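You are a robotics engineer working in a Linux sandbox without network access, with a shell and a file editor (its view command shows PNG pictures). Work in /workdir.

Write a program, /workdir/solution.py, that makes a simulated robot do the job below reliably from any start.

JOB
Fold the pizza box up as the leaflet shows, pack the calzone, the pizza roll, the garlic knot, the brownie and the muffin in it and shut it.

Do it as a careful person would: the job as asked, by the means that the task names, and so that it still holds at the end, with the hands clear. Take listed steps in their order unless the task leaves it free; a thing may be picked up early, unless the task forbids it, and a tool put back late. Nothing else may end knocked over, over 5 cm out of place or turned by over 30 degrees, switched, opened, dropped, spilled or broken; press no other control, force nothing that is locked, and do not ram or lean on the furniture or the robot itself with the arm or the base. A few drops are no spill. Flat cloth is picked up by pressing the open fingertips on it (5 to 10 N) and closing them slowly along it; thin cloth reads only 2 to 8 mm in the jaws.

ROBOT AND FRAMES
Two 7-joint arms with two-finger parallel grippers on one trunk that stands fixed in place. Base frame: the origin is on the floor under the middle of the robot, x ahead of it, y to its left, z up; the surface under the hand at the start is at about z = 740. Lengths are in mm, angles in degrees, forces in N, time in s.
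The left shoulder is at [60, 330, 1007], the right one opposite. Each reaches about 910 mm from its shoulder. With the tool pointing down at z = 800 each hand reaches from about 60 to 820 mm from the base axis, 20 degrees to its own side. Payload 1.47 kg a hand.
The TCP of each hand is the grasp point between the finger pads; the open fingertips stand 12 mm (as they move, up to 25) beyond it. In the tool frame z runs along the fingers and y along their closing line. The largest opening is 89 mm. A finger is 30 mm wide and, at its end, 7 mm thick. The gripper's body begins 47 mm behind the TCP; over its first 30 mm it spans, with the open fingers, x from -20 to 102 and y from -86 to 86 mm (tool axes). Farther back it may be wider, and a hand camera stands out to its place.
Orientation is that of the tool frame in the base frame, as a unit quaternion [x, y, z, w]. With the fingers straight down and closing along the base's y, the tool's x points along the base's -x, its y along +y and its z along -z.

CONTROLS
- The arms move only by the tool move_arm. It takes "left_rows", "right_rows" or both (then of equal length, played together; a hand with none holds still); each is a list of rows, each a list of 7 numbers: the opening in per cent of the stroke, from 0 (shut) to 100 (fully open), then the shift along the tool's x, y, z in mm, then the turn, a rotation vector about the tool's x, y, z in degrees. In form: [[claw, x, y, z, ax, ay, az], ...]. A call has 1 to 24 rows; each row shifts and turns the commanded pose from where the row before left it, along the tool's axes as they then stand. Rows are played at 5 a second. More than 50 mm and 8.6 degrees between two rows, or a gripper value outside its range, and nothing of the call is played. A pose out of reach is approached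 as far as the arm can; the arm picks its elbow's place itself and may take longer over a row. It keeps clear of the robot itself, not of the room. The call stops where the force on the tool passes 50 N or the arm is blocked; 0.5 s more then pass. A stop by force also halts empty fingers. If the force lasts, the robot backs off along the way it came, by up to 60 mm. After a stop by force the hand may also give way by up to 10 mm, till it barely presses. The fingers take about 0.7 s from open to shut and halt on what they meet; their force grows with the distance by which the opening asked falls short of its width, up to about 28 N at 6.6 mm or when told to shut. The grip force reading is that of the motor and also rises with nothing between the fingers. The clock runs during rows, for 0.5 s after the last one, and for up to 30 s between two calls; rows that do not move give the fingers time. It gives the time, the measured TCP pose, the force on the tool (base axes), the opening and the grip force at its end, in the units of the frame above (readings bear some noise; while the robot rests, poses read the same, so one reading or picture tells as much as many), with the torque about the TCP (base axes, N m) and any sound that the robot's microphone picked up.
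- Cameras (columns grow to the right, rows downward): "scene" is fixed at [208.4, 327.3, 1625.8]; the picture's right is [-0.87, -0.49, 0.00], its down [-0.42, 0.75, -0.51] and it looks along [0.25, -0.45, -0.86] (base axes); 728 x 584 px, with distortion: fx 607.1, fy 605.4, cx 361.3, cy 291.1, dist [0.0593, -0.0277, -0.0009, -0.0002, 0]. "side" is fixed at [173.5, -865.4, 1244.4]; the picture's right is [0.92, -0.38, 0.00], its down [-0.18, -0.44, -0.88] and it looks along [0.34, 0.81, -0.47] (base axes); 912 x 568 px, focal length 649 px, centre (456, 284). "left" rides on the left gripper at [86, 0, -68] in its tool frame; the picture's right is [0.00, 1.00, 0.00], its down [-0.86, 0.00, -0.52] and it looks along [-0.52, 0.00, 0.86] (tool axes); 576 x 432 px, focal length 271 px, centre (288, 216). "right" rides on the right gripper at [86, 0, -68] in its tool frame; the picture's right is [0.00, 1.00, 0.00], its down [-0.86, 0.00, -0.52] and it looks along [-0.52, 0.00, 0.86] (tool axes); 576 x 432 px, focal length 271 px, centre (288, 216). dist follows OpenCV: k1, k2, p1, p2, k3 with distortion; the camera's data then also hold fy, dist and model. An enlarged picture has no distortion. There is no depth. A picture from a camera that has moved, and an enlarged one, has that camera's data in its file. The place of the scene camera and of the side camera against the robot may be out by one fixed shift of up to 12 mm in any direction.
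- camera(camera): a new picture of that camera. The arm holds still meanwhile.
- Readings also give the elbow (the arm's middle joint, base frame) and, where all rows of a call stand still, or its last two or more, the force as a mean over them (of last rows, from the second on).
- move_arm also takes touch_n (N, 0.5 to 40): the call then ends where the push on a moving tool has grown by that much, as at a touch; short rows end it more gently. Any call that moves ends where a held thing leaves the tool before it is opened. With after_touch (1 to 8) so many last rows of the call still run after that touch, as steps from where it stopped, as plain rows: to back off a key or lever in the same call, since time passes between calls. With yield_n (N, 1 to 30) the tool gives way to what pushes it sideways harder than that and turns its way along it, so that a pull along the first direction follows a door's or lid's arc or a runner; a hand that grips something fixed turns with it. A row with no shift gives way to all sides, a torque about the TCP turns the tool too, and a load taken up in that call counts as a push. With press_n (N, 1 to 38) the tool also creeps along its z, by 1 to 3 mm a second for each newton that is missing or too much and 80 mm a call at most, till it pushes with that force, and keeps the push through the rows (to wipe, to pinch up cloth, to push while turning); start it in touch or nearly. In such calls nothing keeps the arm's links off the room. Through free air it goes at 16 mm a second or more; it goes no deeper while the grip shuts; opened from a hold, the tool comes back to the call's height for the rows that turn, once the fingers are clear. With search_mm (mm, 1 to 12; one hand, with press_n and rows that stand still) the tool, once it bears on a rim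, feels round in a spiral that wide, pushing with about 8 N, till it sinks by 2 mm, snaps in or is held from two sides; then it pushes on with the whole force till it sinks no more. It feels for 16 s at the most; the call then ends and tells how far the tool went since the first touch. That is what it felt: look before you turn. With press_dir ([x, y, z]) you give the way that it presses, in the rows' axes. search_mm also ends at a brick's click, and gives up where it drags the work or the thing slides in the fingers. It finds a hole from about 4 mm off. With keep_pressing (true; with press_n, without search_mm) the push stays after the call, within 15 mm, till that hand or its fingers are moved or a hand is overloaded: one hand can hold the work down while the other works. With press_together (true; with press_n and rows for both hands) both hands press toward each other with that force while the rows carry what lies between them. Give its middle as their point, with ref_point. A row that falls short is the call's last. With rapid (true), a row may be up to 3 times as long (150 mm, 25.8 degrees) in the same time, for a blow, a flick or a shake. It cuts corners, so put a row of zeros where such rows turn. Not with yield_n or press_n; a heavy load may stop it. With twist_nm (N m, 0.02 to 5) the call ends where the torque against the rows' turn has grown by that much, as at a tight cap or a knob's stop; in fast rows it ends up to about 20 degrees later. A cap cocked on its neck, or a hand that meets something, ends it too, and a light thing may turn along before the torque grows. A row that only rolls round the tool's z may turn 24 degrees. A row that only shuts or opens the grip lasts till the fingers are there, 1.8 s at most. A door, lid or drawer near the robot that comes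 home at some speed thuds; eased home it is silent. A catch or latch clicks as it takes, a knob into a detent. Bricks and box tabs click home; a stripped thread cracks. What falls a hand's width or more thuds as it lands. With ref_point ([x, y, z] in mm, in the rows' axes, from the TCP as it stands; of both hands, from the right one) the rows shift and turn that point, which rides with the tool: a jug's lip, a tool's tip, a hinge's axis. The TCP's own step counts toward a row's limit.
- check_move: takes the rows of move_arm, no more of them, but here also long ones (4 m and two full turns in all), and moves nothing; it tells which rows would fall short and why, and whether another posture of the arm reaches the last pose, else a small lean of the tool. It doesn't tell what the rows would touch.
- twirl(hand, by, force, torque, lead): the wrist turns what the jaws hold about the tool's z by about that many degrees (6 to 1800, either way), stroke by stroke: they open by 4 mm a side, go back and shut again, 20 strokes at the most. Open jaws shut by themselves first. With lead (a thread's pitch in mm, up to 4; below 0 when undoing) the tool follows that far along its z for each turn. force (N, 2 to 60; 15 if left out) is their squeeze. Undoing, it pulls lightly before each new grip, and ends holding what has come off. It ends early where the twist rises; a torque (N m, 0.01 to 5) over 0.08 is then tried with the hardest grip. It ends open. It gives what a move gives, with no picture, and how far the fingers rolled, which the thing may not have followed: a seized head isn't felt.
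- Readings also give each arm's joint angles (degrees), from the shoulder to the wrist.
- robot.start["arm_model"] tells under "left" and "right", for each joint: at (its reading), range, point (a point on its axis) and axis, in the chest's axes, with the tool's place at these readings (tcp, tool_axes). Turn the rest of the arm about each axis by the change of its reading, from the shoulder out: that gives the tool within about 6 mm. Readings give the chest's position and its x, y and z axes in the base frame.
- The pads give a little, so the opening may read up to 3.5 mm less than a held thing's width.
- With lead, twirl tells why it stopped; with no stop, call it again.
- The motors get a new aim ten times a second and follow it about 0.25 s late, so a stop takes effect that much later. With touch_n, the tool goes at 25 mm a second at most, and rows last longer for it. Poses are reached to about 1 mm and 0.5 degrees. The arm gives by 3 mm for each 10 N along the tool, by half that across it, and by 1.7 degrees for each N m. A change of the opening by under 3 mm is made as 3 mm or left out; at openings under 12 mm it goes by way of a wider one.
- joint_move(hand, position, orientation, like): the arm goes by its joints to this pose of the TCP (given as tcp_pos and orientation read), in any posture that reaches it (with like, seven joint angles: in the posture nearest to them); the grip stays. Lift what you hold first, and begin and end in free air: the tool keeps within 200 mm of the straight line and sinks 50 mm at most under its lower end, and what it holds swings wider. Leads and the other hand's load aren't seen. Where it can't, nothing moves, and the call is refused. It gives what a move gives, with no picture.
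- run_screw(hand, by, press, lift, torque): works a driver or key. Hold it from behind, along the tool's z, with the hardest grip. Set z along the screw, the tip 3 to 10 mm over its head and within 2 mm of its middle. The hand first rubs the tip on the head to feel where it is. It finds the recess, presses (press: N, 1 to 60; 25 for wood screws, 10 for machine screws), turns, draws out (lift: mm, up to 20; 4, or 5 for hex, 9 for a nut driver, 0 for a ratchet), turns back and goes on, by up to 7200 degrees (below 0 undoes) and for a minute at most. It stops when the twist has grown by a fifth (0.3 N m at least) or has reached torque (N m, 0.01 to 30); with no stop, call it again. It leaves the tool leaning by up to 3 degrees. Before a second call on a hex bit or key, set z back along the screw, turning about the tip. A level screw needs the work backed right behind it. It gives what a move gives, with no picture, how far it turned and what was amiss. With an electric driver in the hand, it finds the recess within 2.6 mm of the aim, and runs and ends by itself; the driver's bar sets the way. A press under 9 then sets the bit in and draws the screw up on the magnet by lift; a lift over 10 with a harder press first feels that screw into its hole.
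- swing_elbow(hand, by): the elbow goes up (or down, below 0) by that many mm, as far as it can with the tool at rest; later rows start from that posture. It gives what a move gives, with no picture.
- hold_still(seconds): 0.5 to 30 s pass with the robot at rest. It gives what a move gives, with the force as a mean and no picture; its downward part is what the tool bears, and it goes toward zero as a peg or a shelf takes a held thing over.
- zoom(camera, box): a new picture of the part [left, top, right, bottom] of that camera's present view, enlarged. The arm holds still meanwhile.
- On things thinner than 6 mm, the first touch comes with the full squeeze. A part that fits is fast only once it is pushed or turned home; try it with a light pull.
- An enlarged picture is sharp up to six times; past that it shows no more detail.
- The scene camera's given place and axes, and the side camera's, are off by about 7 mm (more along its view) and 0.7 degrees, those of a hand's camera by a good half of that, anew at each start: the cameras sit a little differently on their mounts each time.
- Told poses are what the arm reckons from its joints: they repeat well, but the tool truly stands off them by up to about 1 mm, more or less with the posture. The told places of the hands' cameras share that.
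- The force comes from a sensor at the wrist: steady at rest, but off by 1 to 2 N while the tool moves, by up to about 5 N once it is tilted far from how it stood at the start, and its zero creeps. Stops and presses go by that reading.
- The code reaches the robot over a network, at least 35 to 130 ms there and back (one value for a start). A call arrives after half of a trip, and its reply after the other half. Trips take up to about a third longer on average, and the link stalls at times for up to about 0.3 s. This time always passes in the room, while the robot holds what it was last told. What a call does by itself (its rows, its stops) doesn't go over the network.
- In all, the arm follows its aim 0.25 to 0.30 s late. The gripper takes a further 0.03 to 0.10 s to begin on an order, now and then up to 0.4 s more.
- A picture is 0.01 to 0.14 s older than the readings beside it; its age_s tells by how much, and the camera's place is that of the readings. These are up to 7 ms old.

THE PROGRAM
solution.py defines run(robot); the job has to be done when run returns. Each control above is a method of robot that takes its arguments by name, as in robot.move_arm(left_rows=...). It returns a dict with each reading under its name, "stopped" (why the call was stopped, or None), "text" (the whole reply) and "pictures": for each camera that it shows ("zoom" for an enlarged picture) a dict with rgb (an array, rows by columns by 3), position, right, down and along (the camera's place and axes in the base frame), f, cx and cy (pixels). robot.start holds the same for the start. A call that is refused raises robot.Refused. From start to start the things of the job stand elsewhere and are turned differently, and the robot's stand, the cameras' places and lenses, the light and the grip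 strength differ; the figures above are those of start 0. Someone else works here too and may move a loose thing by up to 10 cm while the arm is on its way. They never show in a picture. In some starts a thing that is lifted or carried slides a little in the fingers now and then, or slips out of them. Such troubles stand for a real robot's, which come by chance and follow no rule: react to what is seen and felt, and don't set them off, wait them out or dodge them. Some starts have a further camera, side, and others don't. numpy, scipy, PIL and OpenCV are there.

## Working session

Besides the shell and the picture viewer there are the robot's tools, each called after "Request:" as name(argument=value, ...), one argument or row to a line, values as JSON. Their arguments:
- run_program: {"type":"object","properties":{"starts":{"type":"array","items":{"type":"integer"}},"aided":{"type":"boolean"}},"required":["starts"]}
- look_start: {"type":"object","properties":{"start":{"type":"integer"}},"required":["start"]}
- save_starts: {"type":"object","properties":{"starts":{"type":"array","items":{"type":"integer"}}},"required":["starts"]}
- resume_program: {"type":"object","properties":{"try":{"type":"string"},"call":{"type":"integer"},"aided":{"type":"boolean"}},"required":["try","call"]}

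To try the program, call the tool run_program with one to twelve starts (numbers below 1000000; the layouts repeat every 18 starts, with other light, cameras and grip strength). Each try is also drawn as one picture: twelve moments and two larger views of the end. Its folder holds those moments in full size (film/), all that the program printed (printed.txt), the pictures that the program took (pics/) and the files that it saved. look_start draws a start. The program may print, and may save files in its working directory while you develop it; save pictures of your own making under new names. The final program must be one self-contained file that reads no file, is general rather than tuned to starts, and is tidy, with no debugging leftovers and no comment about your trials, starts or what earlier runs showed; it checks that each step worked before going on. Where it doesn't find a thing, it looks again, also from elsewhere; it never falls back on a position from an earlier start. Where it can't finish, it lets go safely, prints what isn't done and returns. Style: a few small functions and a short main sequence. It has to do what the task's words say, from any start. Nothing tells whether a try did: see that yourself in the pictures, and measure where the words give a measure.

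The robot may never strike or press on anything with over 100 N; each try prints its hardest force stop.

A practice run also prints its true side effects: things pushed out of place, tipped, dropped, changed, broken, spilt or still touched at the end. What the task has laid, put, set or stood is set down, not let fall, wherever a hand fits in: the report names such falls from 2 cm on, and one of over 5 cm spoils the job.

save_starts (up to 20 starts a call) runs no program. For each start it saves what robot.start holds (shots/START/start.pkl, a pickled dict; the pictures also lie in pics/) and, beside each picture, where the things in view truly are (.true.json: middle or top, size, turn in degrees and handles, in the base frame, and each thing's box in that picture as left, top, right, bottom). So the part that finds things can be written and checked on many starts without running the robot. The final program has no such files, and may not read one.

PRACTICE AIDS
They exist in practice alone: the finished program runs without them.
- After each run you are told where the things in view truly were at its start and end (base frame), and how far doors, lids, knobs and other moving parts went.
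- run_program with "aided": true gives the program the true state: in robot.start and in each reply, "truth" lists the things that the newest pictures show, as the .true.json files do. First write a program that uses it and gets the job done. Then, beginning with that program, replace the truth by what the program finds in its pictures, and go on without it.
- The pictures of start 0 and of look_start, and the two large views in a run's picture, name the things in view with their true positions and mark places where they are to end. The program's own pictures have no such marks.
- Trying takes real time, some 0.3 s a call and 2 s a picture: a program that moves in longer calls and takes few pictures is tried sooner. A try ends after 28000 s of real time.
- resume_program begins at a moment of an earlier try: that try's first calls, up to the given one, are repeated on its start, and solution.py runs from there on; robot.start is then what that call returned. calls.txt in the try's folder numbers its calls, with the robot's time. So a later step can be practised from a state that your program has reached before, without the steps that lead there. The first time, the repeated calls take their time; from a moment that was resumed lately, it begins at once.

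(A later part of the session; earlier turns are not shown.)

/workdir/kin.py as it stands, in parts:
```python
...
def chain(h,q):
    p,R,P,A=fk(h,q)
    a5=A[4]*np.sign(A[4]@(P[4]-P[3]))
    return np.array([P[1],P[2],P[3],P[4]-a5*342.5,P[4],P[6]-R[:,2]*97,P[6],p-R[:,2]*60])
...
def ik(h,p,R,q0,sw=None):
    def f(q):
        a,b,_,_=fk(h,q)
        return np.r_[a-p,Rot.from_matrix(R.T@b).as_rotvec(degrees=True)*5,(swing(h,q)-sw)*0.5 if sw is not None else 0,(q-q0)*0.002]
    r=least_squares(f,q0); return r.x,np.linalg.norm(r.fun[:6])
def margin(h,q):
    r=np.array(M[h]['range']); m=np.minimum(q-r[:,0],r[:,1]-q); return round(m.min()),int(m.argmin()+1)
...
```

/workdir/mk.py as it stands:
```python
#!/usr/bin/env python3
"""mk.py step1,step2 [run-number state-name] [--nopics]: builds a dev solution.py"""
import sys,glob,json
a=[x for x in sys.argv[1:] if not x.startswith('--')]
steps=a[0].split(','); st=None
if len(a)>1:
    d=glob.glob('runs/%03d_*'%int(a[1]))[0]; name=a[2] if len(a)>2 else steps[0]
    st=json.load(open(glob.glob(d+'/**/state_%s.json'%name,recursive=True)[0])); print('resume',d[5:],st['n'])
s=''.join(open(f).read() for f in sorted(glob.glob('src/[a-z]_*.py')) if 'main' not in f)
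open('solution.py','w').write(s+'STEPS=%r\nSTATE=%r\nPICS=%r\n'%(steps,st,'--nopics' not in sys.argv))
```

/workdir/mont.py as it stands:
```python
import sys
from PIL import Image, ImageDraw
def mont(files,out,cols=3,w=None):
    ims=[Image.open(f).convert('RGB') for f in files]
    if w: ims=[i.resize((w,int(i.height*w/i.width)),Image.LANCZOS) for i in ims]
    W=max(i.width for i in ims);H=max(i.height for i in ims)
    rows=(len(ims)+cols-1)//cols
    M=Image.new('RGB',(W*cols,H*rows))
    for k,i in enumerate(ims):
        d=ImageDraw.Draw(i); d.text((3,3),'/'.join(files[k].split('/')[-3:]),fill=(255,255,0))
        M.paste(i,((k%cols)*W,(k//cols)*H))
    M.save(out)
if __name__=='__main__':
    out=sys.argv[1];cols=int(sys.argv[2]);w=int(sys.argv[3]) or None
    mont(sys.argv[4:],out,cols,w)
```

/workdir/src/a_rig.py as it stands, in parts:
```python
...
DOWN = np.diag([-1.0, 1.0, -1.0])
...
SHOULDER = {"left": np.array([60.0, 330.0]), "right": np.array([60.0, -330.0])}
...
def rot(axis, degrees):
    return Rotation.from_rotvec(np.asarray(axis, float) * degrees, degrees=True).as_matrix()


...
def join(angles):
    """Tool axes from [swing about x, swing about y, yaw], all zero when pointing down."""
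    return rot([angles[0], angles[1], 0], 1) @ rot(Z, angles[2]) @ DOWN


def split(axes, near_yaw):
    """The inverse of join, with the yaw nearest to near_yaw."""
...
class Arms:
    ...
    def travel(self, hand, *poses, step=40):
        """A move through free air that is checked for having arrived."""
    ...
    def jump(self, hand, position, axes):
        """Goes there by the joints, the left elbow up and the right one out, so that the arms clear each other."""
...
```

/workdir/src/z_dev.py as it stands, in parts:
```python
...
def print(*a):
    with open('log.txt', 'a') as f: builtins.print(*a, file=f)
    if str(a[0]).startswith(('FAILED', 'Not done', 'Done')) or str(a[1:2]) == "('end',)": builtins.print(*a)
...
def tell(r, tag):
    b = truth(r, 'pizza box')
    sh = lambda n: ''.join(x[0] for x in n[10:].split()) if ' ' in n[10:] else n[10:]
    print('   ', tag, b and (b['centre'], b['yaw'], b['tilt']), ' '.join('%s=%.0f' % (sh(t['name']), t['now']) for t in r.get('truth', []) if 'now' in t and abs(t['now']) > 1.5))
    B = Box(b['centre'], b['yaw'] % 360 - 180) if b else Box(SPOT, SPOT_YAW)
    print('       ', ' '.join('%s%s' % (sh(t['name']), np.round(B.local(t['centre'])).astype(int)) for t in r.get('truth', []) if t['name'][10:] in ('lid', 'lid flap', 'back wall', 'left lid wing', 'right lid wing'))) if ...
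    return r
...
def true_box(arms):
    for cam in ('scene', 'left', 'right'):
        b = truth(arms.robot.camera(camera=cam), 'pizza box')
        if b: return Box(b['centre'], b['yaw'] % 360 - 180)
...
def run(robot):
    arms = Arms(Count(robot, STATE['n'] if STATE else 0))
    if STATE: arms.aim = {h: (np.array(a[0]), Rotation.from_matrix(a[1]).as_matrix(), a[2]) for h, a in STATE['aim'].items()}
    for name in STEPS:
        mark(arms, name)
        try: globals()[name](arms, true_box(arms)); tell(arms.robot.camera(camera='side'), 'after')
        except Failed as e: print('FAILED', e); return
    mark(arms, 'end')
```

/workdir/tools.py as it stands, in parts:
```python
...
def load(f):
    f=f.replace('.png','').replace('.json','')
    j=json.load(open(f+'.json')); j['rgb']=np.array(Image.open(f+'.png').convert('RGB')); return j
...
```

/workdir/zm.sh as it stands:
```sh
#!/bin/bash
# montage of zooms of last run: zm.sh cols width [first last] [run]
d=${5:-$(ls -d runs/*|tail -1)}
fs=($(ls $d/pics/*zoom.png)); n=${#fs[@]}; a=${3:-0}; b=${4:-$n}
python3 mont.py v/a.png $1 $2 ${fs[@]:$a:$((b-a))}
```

```bash
cd /workdir; for r in 029 030 031 032 033 034; do d=$(ls -d runs/${r}_*); echo "#### $d"; cut -c1-220 $d/printed.txt | head -42; done
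```

```text
#### runs/029_start16
== tuck_front call 118 t 169.5
STOPPED stopped in row 11 (left hand): the force on the tool passed its limit at 50 N (the readings are from after the stop); the commanded pose is now the measured one
FAILED the left hand was stopped: stopped in row 11 (left hand): the force on the tool passed its limit at 50 N (the readings are from after the stop); the commanded pose is now the measured one
#### runs/030_start16
== tuck_front call 118 t 169.5
SHORT left [-0.   1.7 -1. ] 0.31429248688878675 [36.0, 16.1, -1.3, 130.3, 42.7, 28.9, -7.4]
tuck p [  0.5 153.3  61.9] e [ 0.5 -1.   0.3] F [-0.5  1.2  0.5] w 33.6 O [-1.9 -2.2 21.5]
     ([430.0, -158.0, 741.0], 175.0, 0) iw=6 wt=63 fw=39 rbe=82 lbe=81 lfe=81 rfe=86 rs=81
tuck p [  0.3 133.9  59.2] e [ 0.3 -0.7  1.3] F [-0.5  2.1  0.9] w 38.8 O [-1.6 -2.1 21.5]
     ([430.0, -158.0, 741.0], 175.0, 0) wt=70 iw=7 fw=54 rbe=82 lfe=81 rfe=86 lbe=81 rs=81
tuck p [  1.  118.3  59.3] e [1.  1.3 0.2] F [-0.6  4.6  1.8] w 39.5 O [-1.6 -1.9 21.3]
     ([430.0, -158.0, 741.0], 175.0, 0) wt=74 iw=8 fw=61 lfe=81 rfe=86 rbe=82 lbe=81 rs=81
tuck p [  1.6 107.   60.6] e [1.6 2.  0.5] F [0.8 5.2 1.9] w 39.1 O [-1.7 -1.9 21.3]
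     ([430.0, -158.0, 741.0], 175.0, 0) wt=57 iw=6 fw=82 lfe=92 rfe=88 rbe=82 lbe=81 rs=80
tuck p [ 1.3 98.4 61.6] e [ 1.3 -0.5  1.4] F [0.2 2.  3.2] w 36.9 O [-1.7 -2.  21.3]
     ([430.0, -158.0, 741.0], 175.0, 0) wt=62 iw=10 fw=88 lfe=103 rfe=96 rbe=82 lbe=81 rs=82
STOPPED stopped in row 3 (left hand): the held thing left the tool; the commanded pose is now the measured one
FAILED the left hand was stopped: stopped in row 3 (left hand): the held thing left the tool; the commanded pose is now the measured one
#### runs/031_start16
== roll_front call 104 t 154.8
grip p [  0.4 111.8  90.4] e [0.4 2.7 1.1] F [-0.8  3.1  2.8] w 2.9 O [-1.9 -3.8 22.2]
     ([430.0, -159.0, 741.0], 175.0, 0) iw=3 wt=23 fw=65 rbe=82 lbe=81 lfe=82 rfe=86 rs=81
bend p [  0.3 115.6  83.3] e [0.3 0.3 2.1] F [-0.3 -0.1  3.4] w 2.9 O [-1.7 -3.5 22.1]
     ([430.0, -159.0, 741.0], 175.0, 0) iw=13 wt=37 fw=49 rbe=82 lbe=81 lfe=81 rfe=86 rs=81
bend p [  0.4 130.6  62.5] e [ 0.4 -1.7  3.3] F [-0.5 -2.2  4.5] w 2.9 O [-1.6 -3.8 21.8]
     ([430.0, -159.0, 741.0], 175.0, 0) iw=14 wt=67 fw=16 rbe=82 lfe=81 rfe=86 lbe=81 rs=81
free p [  0.1 145.8  68. ] e [ 0.1  1.1 -0.4] F [0.1 0.  0.7] w 30.8 O [-2.  -3.5 22. ]
     ([430.0, -159.0, 741.0], 175.0, 0) wt=37 fw=27 rbe=82 lbe=81 lfe=81 rfe=86 rs=81
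free p [ -0.6 145.6 119.2] e [-0.6  0.9 -0.8] F [0.2 0.3 0.7] w 30.8 O [-1.6 -3.3 21.9]
     ([430.0, -159.0, 741.0], 175.0, 0) rbe=82 lbe=81 wt=37 rs=81 ls=77 fw=27 lfe=81
== tuck_front call 116 t 166.7
SHORT left [0.8 2.4 0.8] 0.5488027911368255 [32.7, 15.4, 1.3, 131.0, 41.7, 28.5, -7.2]
tuck p [ -0.3 153.4  60.5] e [-0.3 -1.  -1.1] F [-0.6  2.1  2.3] w 33.6 O [-2.2 -3.  22. ]
     ([430.0, -159.0, 741.0], 175.0, 0) iw=5 wt=57 fw=44 rbe=82 lbe=81 rfe=86 lfe=81 rs=81
tuck p [ -0.2 133.7  56.4] e [-0.2 -1.  -1.5] F [-0.   2.4  1.8] w 38.0 O [-2.1 -3.  21.8]
     ([430.0, -159.0, 741.0], 175.0, 0) wt=57 iw=5 fw=66 rbe=82 rfe=86 lfe=82 lbe=81 rs=81
tuck p [ -0.9 117.4  60.3] e [-0.9 -1.7 -0.8] F [-0.5  2.4  0.8] w 40.9 O [-2.1 -2.9 21.6]
     ([430.0, -159.0, 741.0], 175.0, 0) wt=53 iw=4 fw=76 rfe=86 lfe=86 rbe=82 lbe=81 rs=81
tuck p [ -0.4 107.6  59.6] e [-0.4  0.4 -2.8] F [ 0.1  4.2 -0.5] w 33.6 O [-2.1 -3.1 21.9]
     ([430.0, -159.0, 741.0], 175.0, 0) wt=44 iw=2 fw=90 rfe=96 lfe=98 rbe=82 lbe=81 rs=80
tuck p [-1.3 96.2 62.6] e [-1.3 -2.6  0.7] F [-1.6  1.5  5.1] w 39.1 O [-1.8 -2.8 21.3]
     ([430.0, -159.0, 741.0], 175.0, 0) wt=55 iw=10 fw=92 rfe=101 lfe=104 rbe=82 lbe=81 rs=81
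tuck p [-0.2 90.9 63.7] e [-0.2 -2.1  4.8] F [-3.5  4.9 10.6] w 32.5 O [-1.6 -2.7 21. ]
     ([430.0, -159.0, 741.0], 175.0, 0) wt=56 iw=32 fw=92 rfe=100 lfe=106 rbe=82 lbe=81 rs=83
tuck p [-0.3 84.5 64.4] e [-0.3 -2.7  8.7] F [-5.3  6.8 17.9] w 30.0 O [-1.3 -2.8 20.9]
     ([430.0, -159.0, 741.0], 175.0, 0) wt=47 iw=60 fw=91 rfe=98 lfe=103 rbe=82 lbe=81 rs=83
STOPPED stopped in row 2 (left hand): the held thing left the tool; the commanded pose is now the measured one
tuck p [ 1.2 83.1 53.9] e [ 1.2 -1.1  3.1] F [-1.7  1.1  6. ] w 26.4 O [-0.3 -0.2  4.2]
     ([430.0, -159.0, 741.0], 175.0, 0) wt=66 iw=70 fw=89 lfe=92 rfe=92 rbe=82 lbe=81 rs=86
STOPPED stopped in row 1 (left hand): the held thing left the tool; the commanded pose is now the measured one
tuck p [ 1.2 86.2 47.3] e [ 1.2 -0.5  2.3] F [ 1.6 -0.8  3. ] w 20.7 O [0.8 0.2 1.9]
     ([430.0, -159.0, 741.0], 175.0, 0) wt=68 iw=88 fw=88 lfe=90 rfe=90 rbe=82 lbe=81 rs=87
tuck p [ 0.1 90.5 40.9] e [0.1 0.5 0.8] F [-0.7  0.1  3.8] w 12.7 O [-0.1 -0.   2.6]
     ([430.0, -158.0, 741.0], 175.0, 0) wt=68 iw=106 fw=89 lfe=90 rfe=90 rbe=82 lbe=81 rs=88
pinch p [ 0.5 91.2 40.1] e [0.5 1.2 0. ] F [1.1 2.4 1.9] w 9.1 O [-0.4 -1.   2.6]
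     ([430.0, -159.0, 741.0], 175.0, 0) wt=69 iw=111 fw=90 lfe=90 rfe=90 rbe=82 lbe=81 rs=88
open p [-0.2 89.4 41. ] e [-0.2 -0.6  0.9] F [-0.7 -2.3  1.9] w 35.5 O [0.4 0.9 2.2]
     ([430.0, -157.0, 741.0], 175.0, 0) wt=58 iw=92 fw=87 lfe=89 rfe=89 rbe=82 lbe=81 rs=87
== end call 145 t 187.8
#### runs/032_start16
== tuck_front call 116 t 166.7
SHORT left [0.8 2.2 0.7] 0.34621183437367065 [32.5, 15.6, 1.3, 130.7, 41.5, 29.0, -6.9]
tuck p [ -0.8 153.9  60.7] e [-0.8 -0.4 -0.9] F [0.4 2.1 1.7] w 33.6 O [-1.9 -3.  21.5]
     ([430.0, -159.0, 741.0], 175.0, 0) iw=5 wt=54 fw=45 rbe=82 lbe=81 rfe=86 lfe=81 rs=81
tuck p [ -0.9 134.1  56.4] e [-0.9 -0.5 -1.5] F [-0.1  2.4  1.1] w 38.0 O [-2.3 -3.1 22.1]
     ([430.0, -159.0, 741.0], 175.0, 0) wt=55 iw=4 fw=66 rbe=82 rfe=86 lfe=82 lbe=81 rs=81
tuck p [ -1.  117.5  59.8] e [-1.  -1.6 -1.3] F [-0.8  2.6  1.1] w 40.9 O [-2.2 -3.1 21.8]
     ([430.0, -159.0, 741.0], 175.0, 0) wt=52 iw=4 fw=77 rfe=87 lfe=86 rbe=82 lbe=81 rs=80
tuck p [ -0.9 106.9  60.2] e [-0.9 -0.2 -2.2] F [-1.1  3.9  1.6] w 42.8 O [-1.9 -2.9 21.6]
     ([430.0, -159.0, 741.0], 175.0, 0) wt=49 iw=3 fw=85 rfe=90 lfe=93 rbe=82 lbe=81 rs=80
tuck p [-0.9 97.1 62.5] e [-0.9 -1.6  0.6] F [-1.4  3.6  4.3] w 38.8 O [-1.7 -2.9 21.5]
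     ([430.0, -159.0, 741.0], 175.0, 0) wt=55 iw=9 fw=92 rfe=101 lfe=105 rbe=82 lbe=81 rs=81
STOPPED stopped in row 3 (left hand): the held thing left the tool; the commanded pose is now the measured one
tuck p [ 0.1 90.3 61.4] e [ 0.1 -2.7  2.5] F [-1.1 -0.1  6.3] w 33.2 O [-0.4 -0.2  4.1]
     ([430.0, -159.0, 741.0], 175.0, 0) wt=68 iw=24 fw=91 rfe=99 lfe=102 rbe=82 lbe=81 rs=85
STOPPED stopped in row 2 (left hand): the held thing left the tool; the commanded pose is now the measured one
tuck p [ 0.8 85.  58.1] e [ 0.8 -2.2  2.4] F [ 0.2 -0.2  5.7] w 28.3 O [ 0.5 -0.8  1.7]
     ([430.0, -160.0, 741.0], 175.0, 0) wt=91 iw=24 fw=90 lfe=93 rfe=93 rbe=82 lbe=81 rs=89
tuck p [ 0.7 82.7 55.3] e [ 0.7 -2.1  2.4] F [ 0.4 -0.1  6. ] w 23.9 O [-0.2 -0.1  1.9]
     ([430.0, -160.0, 741.0], 175.0, 0) wt=96 iw=37 fw=90 lfe=91 rfe=91 rbe=82 lbe=81 rs=90
tuck p [ 0.6 86.9 53.7] e [ 0.6 -3.1  4.6] F [-0.9  0.5  9.7] w 16.0 O [-0.2 -0.5  1.7]
     ([430.0, -160.0, 741.0], 175.0, 0) wt=97 iw=59 fw=89 lfe=90 rfe=90 rbe=82 lbe=81 rs=90
pinch p [ 0.6 87.2 53.7] e [ 0.6 -2.8  4.6] F [-0.7  0.7 10.6] w 15.6 O [-0.1 -0.6  1.4]
     ([430.0, -160.0, 741.0], 175.0, 0) wt=97 iw=60 fw=89 lfe=90 rfe=90 rbe=82 lbe=81 rs=90
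down p [ 0.7 87.3 53.6] e [ 0.7 -2.7  8.5] F [-3.5  2.5 15.8] w 15.6 O [ 0.1 -0.7  1.6]
     ([430.0, -160.0, 741.0], 175.0, 0) wt=97 iw=60 fw=89 lfe=90 rfe=90 rbe=82 lbe=81 rs=90
down p [ 0.7 87.2 53.6] e [ 0.7 -2.8 12.5] F [-6.6  5.5 24.2] w 15.6 O [ 0.6 -0.6  1.3]
     ([430.0, -160.0, 741.0], 175.0, 0) wt=97 iw=60 fw=89 lfe=90 rfe=90 rbe=82 lbe=81 rs=90
down p [ 0.8 87.1 53.6] e [ 0.8 -2.9 16.5] F [-9.9  8.8 32.3] w 15.6 O [ 0.4 -0.4  1.1]
     ([430.0, -160.0, 741.0], 175.0, 0) wt=97 iw=60 fw=89 lfe=90 rfe=90 rbe=82 lbe=81 rs=90
down p [ 1.1 86.8 53.6] e [ 1.1 -3.2 20.5] F [-12.3  10.5  38.6] w 15.6 O [ 0.4 -0.2  0.8]
     ([430.0, -161.0, 741.0], 175.0, 0) wt=97 iw=61 fw=89 lfe=90 rfe=90 rbe=82 lbe=81 rs=90
open p [ 0.8 86.  55.1] e [ 0.8 -4.  22. ] F [-0.  -0.6  3.4] w 35.5 O [-0.8 -0.3  2. ]
     ([430.0, -161.0, 741.0], 175.0, 0) wt=85 iw=45 fw=87 lfe=89 rfe=89 rbe=82 lbe=81 rs=88
== end call 151 t 192.6
#### runs/033_start16
== tuck_front call 116 t 166.7
SHORT left [0.8 2.4 0.8] 0.34621183437367065 [32.5, 15.6, 1.3, 130.7, 41.5, 29.0, -6.9]
tuck p [ -0.6 154.   60.7] e [-0.6 -0.3 -0.9] F [0.3 2.1 2.2] w 33.6 O [-1.9 -3.2 21.1]
     ([430.0, -159.0, 741.0], 175.0, 0) iw=5 wt=56 fw=44 rbe=82 lbe=81 rfe=86 lfe=81 rs=81
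tuck p [ -0.8 133.3  56.5] e [-0.8 -1.3 -1.4] F [-0.4  2.4  1.6] w 38.0 O [-2.1 -3.2 21.9]
     ([430.0, -159.0, 741.0], 175.0, 0) wt=56 iw=5 fw=66 rfe=86 rbe=82 lfe=82 lbe=81 rs=81
tuck p [ -1.  117.6  59.7] e [-1.  -1.5 -1.4] F [-0.5  2.6  0.8] w 41.2 O [-1.6 -2.7 21.1]
     ([430.0, -159.0, 741.0], 175.0, 0) wt=52 iw=4 fw=77 rfe=87 lfe=86 rbe=82 lbe=81 rs=80
tuck p [ -1.1 106.5  61.2] e [-1.1 -1.  -1.7] F [0.4 1.6 0.6] w 44.5 O [-2.  -2.8 21.6]
     ([430.0, -159.0, 741.0], 175.0, 0) wt=51 iw=4 fw=84 rfe=88 lfe=92 rbe=82 lbe=81 rs=80
tuck p [-1.5 94.7 63.2] e [-1.5 -2.2  0. ] F [-1.1  2.   3.5] w 44.5 O [-1.2 -2.4 20.6]
     ([430.0, -159.0, 741.0], 175.0, 0) wt=57 iw=8 fw=92 rfe=100 lfe=105 rbe=82 lbe=81 rs=82
tuck p [-1.3 84.5 62.1] e [-1.3 -3.1  3.2] F [-1.9  1.2  7.7] w 42.4 O [-1.7 -2.6 21.2]
     ([430.0, -159.0, 741.0], 175.0, 0) wt=58 iw=32 fw=91 rfe=100 lfe=107 rbe=82 lbe=81 rs=83
STOPPED stopped in row 2 (left hand): the held thing left the tool; the commanded pose is now the measured one
tuck p [-0.1 81.3 51.6] e [-0.1 -1.4  0.7] F [-0.7 -0.1  4.3] w 39.1 O [-0.3 -0.   3.9]
     ([430.0, -159.0, 741.0], 175.0, 0) wt=66 iw=54 fw=88 rfe=92 lfe=92 rbe=82 lbe=81 rs=86
tuck p [ 0.2 80.1 43.2] e [ 0.2 -1.5  1.1] F [-0.1 -0.7  3.8] w 34.8 O [-0.5  0.3  4.7]
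     ([430.0, -159.0, 741.0], 175.0, 0) wt=76 iw=60 fw=89 rfe=91 lfe=91 rbe=82 lbe=81 rs=88
tuck p [ 1.2 82.  38.9] e [ 1.2 -1.5  1.2] F [0.1 0.5 4.5] w 27.2 O [-0.1 -0.2  4.1]
     ([430.0, -159.0, 741.0], 175.0, 0) wt=82 iw=68 fw=89 lfe=91 rfe=91 rbe=82 lbe=81 rs=88
tuck p [ 1.  86.1 38.2] e [ 1.  -1.1  1.2] F [0.4 0.1 4.4] w 19.9 O [-0.2  0.1  4. ]
     ([430.0, -159.0, 741.0], 175.0, 0) wt=86 iw=76 fw=89 lfe=90 rfe=90 rbe=82 lbe=81 rs=89
tuck p [ 0.4 88.7 38.5] e [ 0.4 -1.3  0.4] F [ 0.8 -2.3  2.3] w 15.6 O [-0.3  0.6  4.1]
     ([430.0, -159.0, 741.0], 175.0, 0) wt=76 iw=93 fw=89 lfe=90 rfe=90 rbe=82 lbe=81 rs=88
pinch p [ 0.7 91.1 38.7] e [0.7 1.1 0.6] F [-0.8  2.7  6.3] w 9.1 O [-0.3  0.2  4. ]
     ([430.0, -159.0, 741.0], 175.0, 0) wt=71 iw=109 fw=90 lfe=90 rfe=90 rbe=82 lbe=81 rs=88
down p [ 0.7 91.  38.7] e [0.7 1.  3.6] F [-2.7  4.2 10.1] w 9.1 O [0.1 0.1 3.8]
     ([430.0, -159.0, 741.0], 175.0, 0) wt=71 iw=109 fw=90 lfe=90 rfe=90 rbe=82 lbe=81 rs=88
down p [ 0.8 90.9 38.7] e [0.8 0.9 6.6] F [-4.9  6.1 15.6] w 9.1 O [0.2 0.1 3.6]
     ([430.0, -159.0, 741.0], 175.0, 0) wt=71 iw=109 fw=90 lfe=90 rfe=90 rbe=82 lbe=81 rs=88
down p [ 1.4 90.7 38. ] e [1.4 0.7 8.9] F [-6.   6.7 20. ] w 9.1 O [ 0.2 -0.3  3.6]
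     ([431.0, -159.0, 741.0], 175.0, 0) wt=72 iw=108 fw=90 lfe=90 rfe=90 rbe=82 lbe=81 rs=88
open p [ 1.3 91.  37.9] e [1.3 1.  8.8] F [0.1 0.  0.5] w 35.5 O [-0.3 -0.2  4.3]
     ([431.0, -159.0, 741.0], 175.0, 0) wt=72 iw=106 fw=90 lfe=90 rfe=90 rbe=82 lbe=81 rs=88
== end call 152 t 191.8
#### runs/034_start16
== seat_front call 152 t 191.9
clock: 195.5 | left_tcp_pos: [440.0, -69.3, 811.9] | left_orientation: [0.999, -0.044, 0.002, 0.001] | left_ft_force: [-1.1, 1.2, 5.7] | left_ft_torque: [0.04, 0.09, -0.01] | left_gripper_width: 0.0 | left_gripper_force:
down p [ 1.1 90.1 71.9] e [ 0.2 -0.4  2.8] F [-1.2  1.1  5.7] w 0.0 O [0.7 0.1 1.7]
     ([431.0, -159.0, 741.0], 175.0, 0) wt=76 iw=102 fw=90 lfe=90 rbe=82 rfe=90 lbe=81 rs=88

down p [ 1.1 89.9 71.5] e [ 0.2 -0.6  5.4] F [-2.1  1.5  8.9] w 0.0 O [ 0.6 -0.   1.7]
     ([431.0, -159.0, 741.0], 175.0, 0) wt=78 iw=100 fw=90 lfe=90 rbe=82 rfe=90 lbe=81 rs=88
SOUND ['heard: click, click']

down p [ 1.3 89.2 71. ] e [ 0.4 -1.4  7.9] F [-4.1  2.1 13.5] w 0.0 O [ 0.8 -0.1  1.8]
     ([431.0, -159.0, 741.0], 175.0, 0) wt=80 iw=98 fw=91 lfe=91 rbe=82 rfe=91 lbe=81 rs=89

down p [ 1.3 89.1 70.9] e [ 0.4 -1.5 10.8] F [-5.6  3.9 19. ] w 0.0 O [ 0.7 -0.   1.8]
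     ([431.0, -159.0, 741.0], 175.0, 0) wt=80 iw=98 fw=91 lfe=91 rbe=82 rfe=91 lbe=81 rs=89
up p [  0.7  90.4 100.4] e [-0.2 -0.1  0.4] F [ 0.1 -0.3  0.7] w 0.0 O [-0.2  0.3  2.3]
     ([431.0, -159.0, 741.0], 175.0, 0) wt=81 iw=98 fw=89 rbe=82 lbe=81 lfe=90 rfe=90 rs=89
== end call 165 t 199.3
```

```bash
cd /workdir; d=$(ls -d runs/031_*); grep -n "def raise_front_wall" -A 32 $d/solution.py; grep -n "^STEPS" $d/solution.py; grep -n "def on_inner_wall" -A 10 $d/solution.py;  d=$(ls -d runs/034_*); grep -n "^STEPS" $d/solution.py
```

```text
354:def raise_front_wall(arms, box):
355-    VIEW[0] = 'left'  # DEV
356-    edge = Edge(box, "left", Y, 180)
357-    find_floor(arms, edge, 191)
358-    press_down(arms, "right", 17)
359-    pry_up(arms, edge, 94, 89, 14)
360-    arms.work("left", edge.pose(190, 0.5, 100, 6), edge.pose(178, 1, 100, 6))
361-    log(arms, 'under', edge, True)  # DEV
362-    way = [(176, 8, 95, 8), (171, 20, 85, 12), (157, 42, 70, 12), (135, 58, 60, 12), (100, 64, 50, 12)]
363-    arms.work("left", *[edge.pose(*p) for p in way], step=5)
364-    log(arms, 'up', edge, True)  # DEV
365-
366-
367-def roll_front(arms, box):
368-    VIEW[0] = 'left'  # DEV
369-    edge = Edge(box, "left", Y, 180)
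370-    for p in [(90, 68), (80, 68), (70, 64), (62, 56), (58, 46)]:
371-        arms.work("left", edge.pose(*p, 14, 12))
372-        log(arms, 'roll', edge, True)  # DEV
373-
374-
375-def on_inner_wall(edge, front, top, inner, claw=0, length=16):
376-    point = np.array([94, 1.5])
377-    for size, angle in ((43, front), (7, front + top), (length, front + top + inner)):
378-        point = point + size * np.array(cos_sin(angle))
379-    return edge.pose(*point, claw, 90 - angle, finger=0)
380-
381-
382-def roll_front(arms, box):
383-    VIEW[0] = 'left'  # DEV
384-    edge = Edge(box, "left", Y, 180)
385-    arms.work("left", on_inner_wall(edge, 70, 17, 3, 30), on_inner_wall(edge, 70, 17, 3, 0))
386-    log(arms, 'grip', edge, True)
473:STEPS=['roll_front', 'tuck_front']
375:def on_inner_wall(edge, front, top, inner, claw=0, length=16):
376-    point = np.array([94, 1.5])
377-    for size, angle in ((43, front), (7, front + top), (length, front + top + inner)):
378-        point = point + size * np.array(cos_sin(angle))
379-    return edge.pose(*point, claw, 90 - angle, finger=0)
380-
381-
382-def roll_front(arms, box):
383-    VIEW[0] = 'left'  # DEV
384-    edge = Edge(box, "left", Y, 180)
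385-    arms.work("left", on_inner_wall(edge, 70, 17, 3, 30), on_inner_wall(edge, 70, 17, 3, 0))
489:STEPS=['seat_front']
```

```bash
cd /workdir; d=$(ls -d runs/031_*); sed -n 382,420p $d/solution.py; ./zm.sh 4 480 0 40 runs/047_start13; ls runs/047_start13/pics | wc -l; ls runs/047_start13/pics | tail -30
```

```text
def roll_front(arms, box):
    VIEW[0] = 'left'  # DEV
    edge = Edge(box, "left", Y, 180)
    arms.work("left", on_inner_wall(edge, 70, 17, 3, 30), on_inner_wall(edge, 70, 17, 3, 0))
    log(arms, 'grip', edge, True)
    for p in [(50, 35, 15), (15, 55, 28)]:
        arms.work("left", on_inner_wall(edge, *p))
        log(arms, 'bend', edge, True)
    arms.call("hold_still", seconds=3)
    arms.work("left", on_inner_wall(edge, 30, 35, 10), on_inner_wall(edge, 30, 35, 10, 35))
    log(arms, 'free', edge, True)
    rise(arms, "left", 120)
    log(arms, 'free', edge, True)


def between(edge, inner, outer):
    """The pose with the two pads' ends at these (out, z) points."""
    span = np.subtract(outer, inner)
    lean = np.degrees(np.arctan2(-span[1], span[0]))
    return edge.pose(*inner, np.hypot(*span) / MM_PER_CLAW, lean, finger=-1)


def tuck_front(arms, box):
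    VIEW[0] = 'left'  # DEV
    edge = Edge(box, "left", Y, 180)
    hover(arms, "left", between(edge, (160, 44), (190, 32)), 115)
    for inner, outer in [((126, 53), (153, 32)), ((104, 58), (128, 28)), ((88, 66), (110, 31)), ((76, 69), (97.5, 32)), ((68, 58), (97, 31)), ((68, 44), (96.5, 30)), ((69, 34), (96.5, 29)), ((72, 26), (96.5, 26)), ((77, 20), (96.5, 20)), ((84, 15), (96, 15))]:
        arms.work("left", between(edge, inner, outer))
        log(arms, 'tuck', edge, True)
    arms.work("left", arms.shifted("left", claw=0))
    log(arms, 'pinch', edge, True)
    arms.work("left", arms.shifted("left", claw=40))
    log(arms, 'open', edge, True)


# DEV harness
import json
np.set_printoptions(precision=1, suppress=True, linewidth=200)
CAMS = {}
34
000_scene.json
000_scene.png
000_side.json
000_side.png
001_scene.json
001_scene.png
005_side.json
005_side.png
006_scene.json
006_scene.png
034_side.json
034_side.png
035_scene.json
035_scene.png
061_side.json
061_side.png
062_scene.json
062_scene.png
081_side.json
081_side.png
082_scene.json
082_scene.png
100_side.json
100_side.png
101_scene.json
101_scene.png
123_side.json
123_side.png
124_scene.json
124_scene.pngls: cannot access 'runs/047_start13/pics/*zoom.png': No such file or directory
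Traceback (most recent call last):
  File "/workdir/mont.py", line 15, in <module>
    mont(sys.argv[4:],out,cols,w)
    ~~~~^^^^^^^^^^^^^^^^^^^^^^^^^
  File "/workdir/mont.py", line 6, in mont
    W=max(i.width for i in ims);H=max(i.height for i in ims)
ValueError: max() iterable argument is empty
```

```bash
cd /workdir; python3 mont.py v/a.png 4 450 shots/0/pics/*left.png shots/3/pics/*left.png shots/7/pics/*left.png shots/11/pics/*left.png shots/0/pics/*right.png shots/3/pics/*right.png shots/7/pics/*right.png shots/11/pics/*right.png shots/0/pics/*scene.png shots/3/pics/*scene.png shots/7/pics/*scene.png shots/11/pics/*scene.png; ls shots/0/pics; cat tools.py; cat kin.py
```

```text
000_left.json
000_left.png
000_left.true.json
000_right.json
000_right.png
000_right.true.json
000_scene.json
000_scene.png
000_scene.true.json
000_side.json
000_side.png
000_side.true.json
import json,glob,numpy as np,cv2
from PIL import Image
def load(f):
    f=f.replace('.png','').replace('.json','')
    j=json.load(open(f+'.json')); j['rgb']=np.array(Image.open(f+'.png').convert('RGB')); return j
def proj(p,P):
    d=np.asarray(P,float)-p['position']; z=d@np.array(p['along']); x=d@np.array(p['right'])/z; y=d@np.array(p['down'])/z
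    if 'dist' in p:
        k1,k2,p1,p2,k3=p['dist']; r2=x*x+y*y; k=1+k1*r2+k2*r2**2+k3*r2**3
        x,y=x*k+2*p1*x*y+p2*(r2+2*x*x),y*k+p1*(r2+2*y*y)+2*p2*x*y
    return np.stack([p['cx']+p['f']*x,p['cy']+p.get('fy',p['f'])*y],-1)
def rect(p,o,eu,ev,ur,vr,s):
    u=np.arange(ur[0],ur[1],1/s);v=np.arange(vr[0],vr[1],1/s)
    P=np.array(o)+u[None,:,None]*np.array(eu)+v[:,None,None]*np.array(ev)
    q=(proj(p,P)-0.5).astype(np.float32)
    return cv2.remap(p['rgb'],q[...,0],q[...,1],cv2.INTER_LINEAR)
def grid(im,ur,vr,s,d=10):
    o=im.copy()
    for u in range(int(np.ceil(ur[0]/d))*d,int(ur[1]),d):
        x=int(round((u-ur[0])*s)); cv2.line(o,(x,0),(x,o.shape[0]),(0,255,255) if u%50==0 else (0,120,255),1)
    for v in range(int(np.ceil(vr[0]/d))*d,int(vr[1]),d):
        y=int(round((v-vr[0])*s)); cv2.line(o,(0,y),(o.shape[1],y),(0,255,255) if v%50==0 else (0,120,255),1)
    o=cv2.addWeighted(im,.75,o,.25,0)
    for u in range(int(np.ceil(ur[0]/50))*50,int(ur[1]),50): cv2.putText(o,str(u),(int((u-ur[0])*s)+2,12),0,.4,(255,255,0))
    for v in range(int(np.ceil(vr[0]/50))*50,int(vr[1]),50): cv2.putText(o,str(v),(2,int((v-vr[0])*s)-2),0,.4,(255,255,0))
    return o
import pickle,numpy as np,sys
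from scipy.spatial.transform import Rotation as Rot
from scipy.optimize import least_squares
np.set_printoptions(precision=0,suppress=True,linewidth=200)
M=pickle.load(open('/workdir/shots/16/start.pkl','rb'))['arm_model']
def fk(h,q):
    m=M[h]; R=np.eye(3); t=np.array([0,0,1007.]); P=[];A=[]
    for p,a,q0,qi in zip(m['point'],m['axis'],m['at'],q):
        p=np.array(p);a=np.array(a); P.append(R@p+t); A.append(R@a)
        r=Rot.from_rotvec(a*(qi-q0),degrees=True).as_matrix(); t=t+R@(p-r@p); R=R@r
    return R@np.array(m['tcp'])+t, R@np.array(m['tool_axes']).T, P, A
def chain(h,q):
    p,R,P,A=fk(h,q)
    a5=A[4]*np.sign(A[4]@(P[4]-P[3]))
    return np.array([P[1],P[2],P[3],P[4]-a5*342.5,P[4],P[6]-R[:,2]*97,P[6],p-R[:,2]*60])
def dense(c): return np.concatenate([np.linspace(a,b,12) for a,b in zip(c,c[1:])])
def gap(ql,qr,skip=True):
    a=dense(chain('left',ql));b=dense(chain('right',qr)); D=np.linalg.norm(a[:,None]-b[None],axis=2)
    if skip: D[60:,60:]=999
    i,j=np.unravel_index(D.argmin(),D.shape); return round(D.min()),int(i//12),int(j//12)
def swing(h,q):
    p,R,P,A=fk(h,q); w=P[4]-P[1]; w/=np.linalg.norm(w); e=P[3]-P[1]; up=np.array([0,0,1.])-w*w[2]; up/=np.linalg.norm(up)
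    s=np.cross(w,up)*(1 if h=='right' else -1)
    return np.degrees(np.arctan2(e@s,e@up))
def ik(h,p,R,q0,sw=None):
    def f(q):
        a,b,_,_=fk(h,q)
        return np.r_[a-p,Rot.from_matrix(R.T@b).as_rotvec(degrees=True)*5,(swing(h,q)-sw)*0.5 if sw is not None else 0,(q-q0)*0.002]
    r=least_squares(f,q0); return r.x,np.linalg.norm(r.fun[:6])
def margin(h,q):
    r=np.array(M[h]['range']); m=np.minimum(q-r[:,0],r[:,1]-q); return round(m.min()),int(m.argmin()+1)
if __name__=='__main__':
    L=[82.7,56.0,-30.8,66.7,27.8,64.3,141.5]
    for R in ([18.4,21.9,1.7,124.3,-0.9,33.8,111.0],[-38.6,43.2,61.9,120.5,-52.3,49.6,145.5],[-46.2,59.0,74.4,118.7,-67.4,63.2,153.0],[-48.9,71.1,81.6,118.0,-76.6,74.1,156.1]):
        print(gap(L,R),swing('right',R),fk('right',R)[0],swing('left',L))
    print(chain('left',L),chain('right',R))
```

View /workdir/v/a.png

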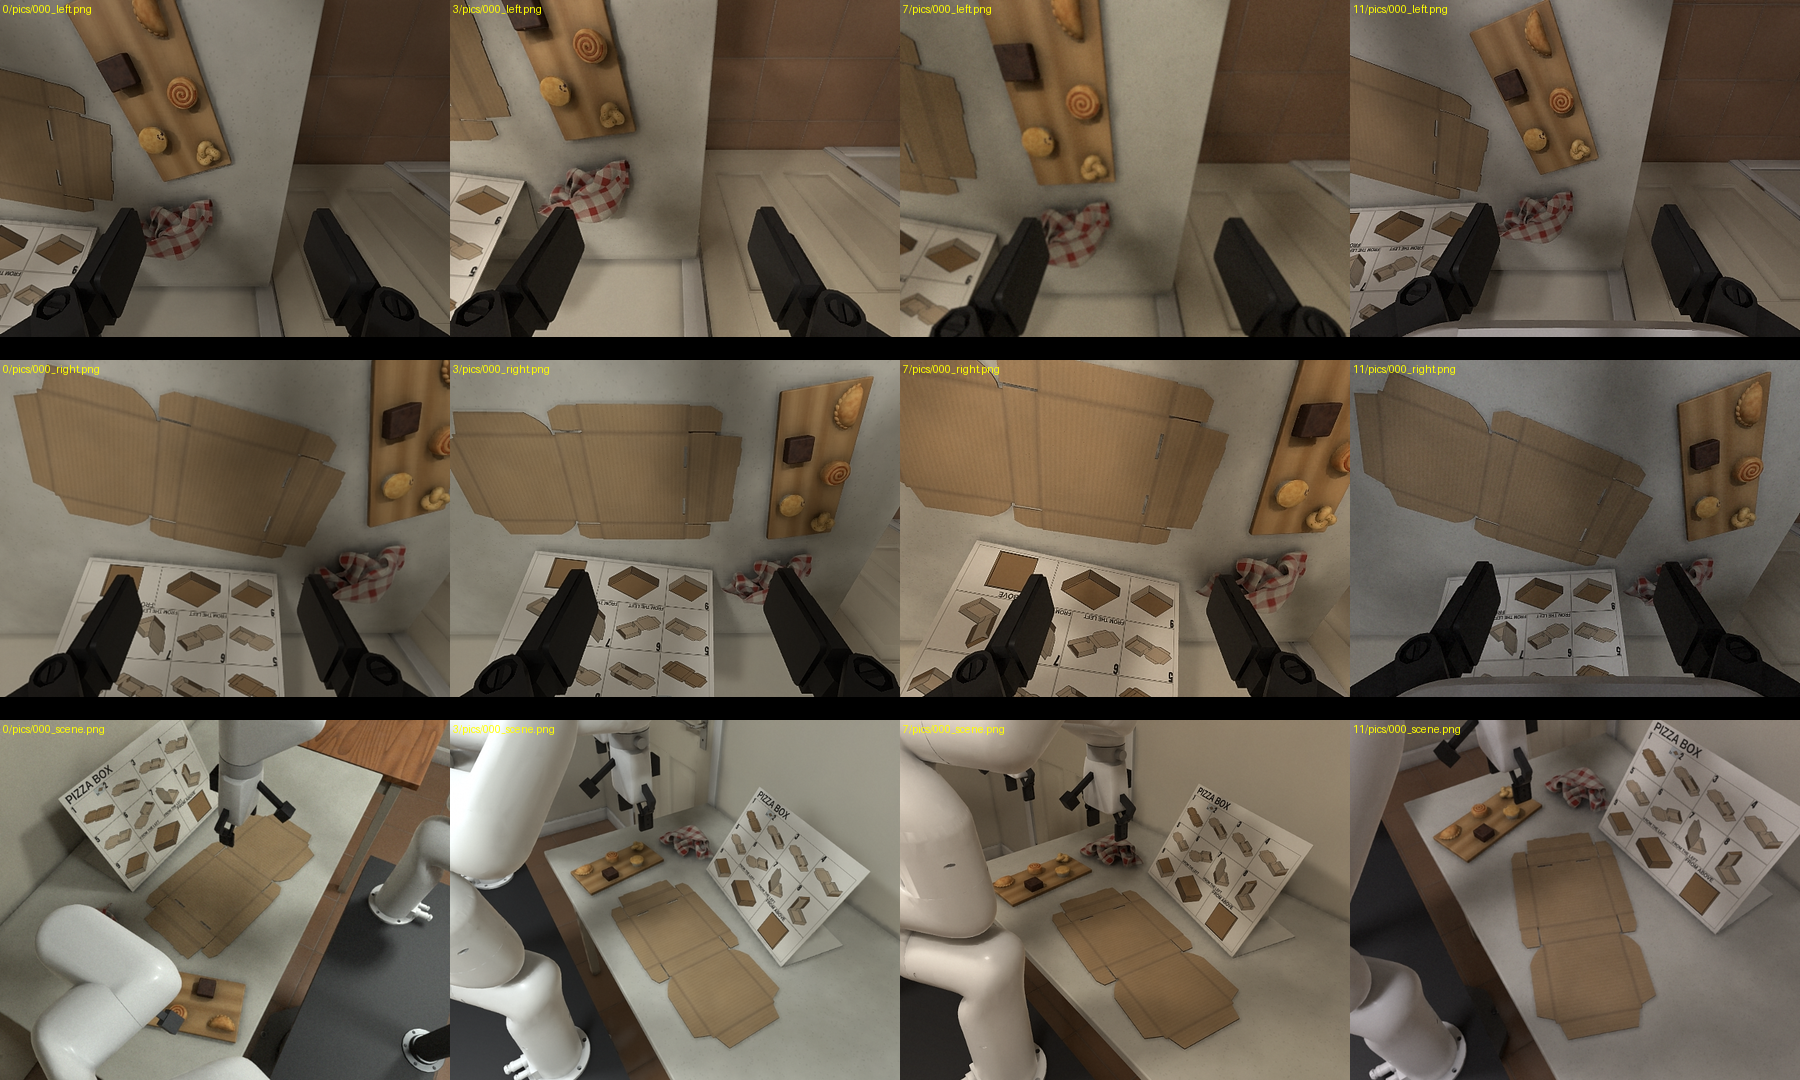

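```bash
cd /workdir; python3 -c "
from PIL import Image; import glob
for f in sorted(glob.glob('runs/031_*/pics/*zoom.png'))[:1]: print(Image.open(f).size, open(f.replace('.png','.json')).read())
"; cat shots/3/pics/000_left.json; python3 - <<'E'
import pickle
for s in range(18):
    d=pickle.load(open('/workdir/shots/%d/start.pkl'%s,'rb')); p=d['pictures']['left']
    print(s,p['rgb'].shape,p['f'],p['cx'],p['cy'],p.get('dist'),list(d['pictures']),d['left_tcp_pos'],d['right_tcp_pos'])
E
sed -n 1,80p grip.py | head -30
```

```text
(576, 432) {"position": [525.2, -65.0, 901.8], "right": [-0.0863, -0.9738, 0.2106], "down": [-0.8462, 0.1833, 0.5005], "along": [-0.526, -0.135, -0.8398], "f": 406.2, "cx": 288.0, "cy": 108.0, "age_s": 0.021}
{"position": [403.7, 324.9, 1116.0], "right": [0.0008, 1.0, 0.0029], "down": [0.8554, -0.0021, 0.5178], "along": [0.5178, 0.0021, -0.8554], "f": 270.8, "cx": 288.0, "cy": 216.0, "age_s": 0.044}0 (432, 576, 3) 270.8 288.0 216.0 None ['scene', 'right', 'left', 'side'] [423.7, 263.4, 1009.3] [440.3, -142.6, 1040.7]
1 (432, 576, 3) 270.8 288.0 216.0 None ['scene', 'right', 'left', 'side'] [440.7, 318.3, 1042.4] [508.4, -85.6, 987.5]
2 (432, 576, 3) 270.8 288.0 216.0 None ['scene', 'right', 'left', 'side'] [447.5, 243.8, 1080.8] [437.7, -149.7, 1034.3]
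3 (432, 576, 3) 270.8 288.0 216.0 None ['scene', 'right', 'left', 'side'] [490.0, 324.7, 1047.8] [384.2, -75.4, 1073.3]
4 (432, 576, 3) 270.8 288.0 216.0 None ['scene', 'right', 'left', 'side'] [370.4, 277.8, 1079.7] [516.5, -82.3, 1020.7]
5 (432, 576, 3) 270.8 288.0 216.0 None ['scene', 'right', 'left', 'side'] [558.1, 321.2, 1001.3] [446.9, -119.3, 1046.9]
6 (432, 576, 3) 270.8 288.0 216.0 None ['scene', 'right', 'left', 'side'] [467.7, 261.3, 976.9] [435.6, -156.1, 1031.2]
7 (432, 576, 3) 270.8 288.0 216.0 None ['scene', 'right', 'left', 'side'] [443.7, 271.6, 984.7] [449.0, -113.1, 1010.9]
8 (432, 576, 3) 270.8 288.0 216.0 None ['scene', 'right', 'left', 'side'] [448.5, 291.6, 982.9] [449.8, -107.7, 1017.0]
9 (432, 576, 3) 270.8 288.0 216.0 None ['scene', 'right', 'left', 'side'] [556.2, 300.0, 973.7] [475.9, -119.9, 1040.2]
10 (432, 576, 3) 270.8 288.0 216.0 None ['scene', 'right', 'left', 'side'] [420.9, 191.8, 1034.2] [453.0, -91.1, 1000.0]
11 (432, 576, 3) 270.8 288.0 216.0 None ['scene', 'right', 'left', 'side'] [393.9, 242.6, 1067.7] [381.8, -86.7, 1064.2]
12 (432, 576, 3) 270.8 288.0 216.0 None ['scene', 'right', 'left', 'side'] [433.6, 244.3, 1031.0] [459.2, -58.9, 1006.7]
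13 (432, 576, 3) 270.8 288.0 216.0 None ['scene', 'right', 'left', 'side'] [484.4, 269.7, 1022.3] [438.4, -148.1, 1037.5]
14 (432, 576, 3) 270.8 288.0 216.0 None ['scene', 'right', 'left', 'side'] [384.9, 257.0, 1082.3] [458.0, -66.1, 1007.5]
15 (432, 576, 3) 270.8 288.0 216.0 None ['scene', 'right', 'left', 'side'] [458.3, 266.5, 1005.9] [372.4, -120.8, 1071.8]
16 (432, 576, 3) 270.8 288.0 216.0 None ['scene', 'right', 'left', 'side'] [540.1, 331.4, 1032.5] [365.1, -141.3, 1079.1]
17 (432, 576, 3) 270.8 288.0 216.0 None ['scene', 'right', 'left', 'side'] [464.4, 275.1, 978.9] [374.6, -111.7, 1069.4]
import numpy as np, itertools
def boxpts(x,y,z,d=6):
    ax=[np.linspace(a,b,max(2,int(abs(b-a)/d)+1)) for a,b in (x,y,z)]
    P=np.array(list(itertools.product(*ax))); m=np.zeros(len(P),bool)
    for i,(a,b) in enumerate((x,y,z)): m|=np.isclose(P[:,i],a)|np.isclose(P[:,i],b)
    return P[m]
def parts(claw):
    w=claw*.887/2; t=np.interp(claw,[0,12,25,50,75,100],[24.4,25.1,25,23.5,19.5,12.2]); k=50+36*claw/100
    out={}
    for s,n in ((1,'+'),(-1,'-')):
        f=np.array([1,s,1])
        out['pad'+n]=boxpts((-15,15),(w,w+6),(t-40,t),3)*f
        out['back'+n]=boxpts((-8,8),(w+6,w+13),(t-40,t-9),3)*f
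        out['link'+n]=np.concatenate([boxpts((-15,15),(y-14,y),(z,z+1)) for y,z in zip(np.linspace(w+16,k,7),np.linspace(t-38,t-57,7))]+[boxpts((-15,15),(30,k),(t-75,t-57))])*f
    out['body']=boxpts((-35,28),(-52,52),(-200,-47),10)
    out['box']=boxpts((-52,-30),(-20,20),(-140,-80),10)
    out['cam']=np.r_[boxpts((78,110),(-25,25),(-98,-60),10),boxpts((28,78),(-10,10),(-120,-95),10)]
    return out
def world(pose):
    return {n:P@pose[1].T+pose[0] for n,P in parts(pose[2]).items()}
def lowest(pose,box,where):
    r=[]
    for n,P in world(pose).items():
        Q=(P-box.centre)@box.axes; m=where(Q)
        if m.any(): r.append((round(Q[m,2].min()),n))
    return min(r) if r else None
def apart(a,b):
    from scipy.spatial import cKDTree
    A,B=world(a),world(b); r=[]
    for m,Q in B.items():
```

```bash
cd /workdir; cat > t.py <<'E'
exec(open('src/a_rig.py').read())
from kin import *
def view(cam,yaw,tilt=31):
    R=rot(Z,yaw)@rot(Y,tilt)@DOWN
    return np.array(cam)-R@[86,0,-68],R
def like(p,R):
    reach=p[:2]-SHOULDER['left']; az=np.degrees(np.arctan2(reach[1],reach[0])); yaw=split(R,130)[2]
    return np.clip([-az,0,0,110,0,70,yaw-az-180],-170,170)
for cam,yaw,tilt in [((430,-110,1090),180,31),((430,-120,1060),90,31),((330,-60,1060),10,0),((360,-60,1060),10,20),((400,-60,1060),10,31),((430,-130,1060),250,31),((430,120,990),90,31),((430,220,990),90,31),((370,170,990),180,31),((480,170,990),180,31)]:
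    p,R=view(cam,yaw,tilt); q,e=ik('left',p,R,like(p,R)); c=chain('left',q)
    print(cam,yaw,tilt,p,q,round(e,1),margin('left',q),round(np.linalg.norm(c[4]-c[0])), (R@[-.52,0,.86]*100).round())
E
python3 t.py
```

```text
(430, -110, 1090) 180 31 [ 391. -110.  987.] [ 60.   5.   2. 114. -36.  51.  83.] 0.0 (67, 4) 454 [  -0.    0. -100.]
(430, -120, 1060) 90 31 [430. -81. 957.] [ 43.   5.  -1. 121.  38.  39. -75.] 0.0 (60, 4) 427 [   0.    0. -100.]
(330, -60, 1060) 10 0 [415. -45. 992.] [  47.    8.   -0.  103.   -0.   69. -123.] 0.0 (52, 7) 497 [ 51.   9. -86.]
(360, -60, 1060) 10 20 [417. -50. 967.] [  39.   20.    1.   90.   15.   83. -133.] 0.0 (42, 7) 540 [ 19.   3. -99.]
(400, -60, 1060) 10 31 [438. -53. 957.] [  32.   32.    5.   76.   19.   94. -136.] 0.0 (39, 7) 581 [   0.    0. -100.]
(430, -130, 1060) 250 31 [ 417. -166.  957.] [ 68.  59. -12.  32. -14. 110. 127.] 0.0 (35, 4) 647 [  -0.   -0. -100.]
(430, 120, 990) 90 31 [430. 159. 887.] [  23.   -8.  -10.  144.   43.   45. -108.] 0.0 (37, 4) 322 [   0.    0. -100.]
(430, 220, 990) 90 31 [430. 259. 887.] [   8.   -9.  -12.  144.   37.   54. -119.] 0.0 (37, 4) 324 [   0.    0. -100.]
(370, 170, 990) 180 31 [331. 170. 887.] [ 22. -44.  21. 176. -14.  22.  52.] 0.0 (5, 4) 160 [  -0.    0. -100.]
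(480, 170, 990) 180 31 [441. 170. 887.] [  1. -17.  22. 159. -33.  10.  55.] 0.0 (22, 4) 248 [  -0.    0. -100.]
```

```bash
cd /workdir; cat > src/y_exp.py <<'E'


import pickle
def collect(arms, box):
    out = []
    arms.jump("right", [330, -450, 1000], join([0, 0, -90]))
    def view(cam, yaw, tilt=31, claw=100):
        R = rot(Z, yaw) @ rot(Y, tilt) @ DOWN
        return np.array(cam) - R @ [86, 0, -68], R, claw
    arms.jump("left", *view((430, -110, 1090), 180)[:2])
    for a in [((430,-110,1090),180), ((430,-120,1060),90), ((360,-60,1060),10,20), ((430,90,1010),90), ((430,170,1010),90), ((430,250,1010),90), ((350,170,1010),90), ((510,170,1010),90), ((430,170,920),90)]:
        arms.travel("left", view(*a))
        r = arms.robot.camera(camera='left'); out.append({'pic': r['pictures']['left'], 'truth': r['truth'], 'clock': r.get('clock')})
    pickle.dump(out, open('views.pkl', 'wb'))
E
python3 - <<'E'
s=open('/workdir/src/z_dev.py').read()
s=s.replace("try: globals()[name](arms, true_box(arms)); tell(arms.robot.camera(camera='side'), 'after')","try: globals()[name](arms, true_box(arms)); tell(arms.robot.camera(camera='side' if 'side' in robot.start['pictures'] else 'scene'), 'after')")
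open('/workdir/src/z_dev.py','w').write(s)
s=open('/workdir/mk.py').read()
s=s.replace("d=glob.glob('runs/%03d_*'%int(a[1]))[0]","d=glob.glob('runs/%03d_*%s'%(int(a[1].split(':')[0]),'start'+a[1].split(':')[1] if ':' in a[1] else ''))[0]")
open('/workdir/mk.py','w').write(s)
E
./mk.py collect
```

```text
(no output)
```

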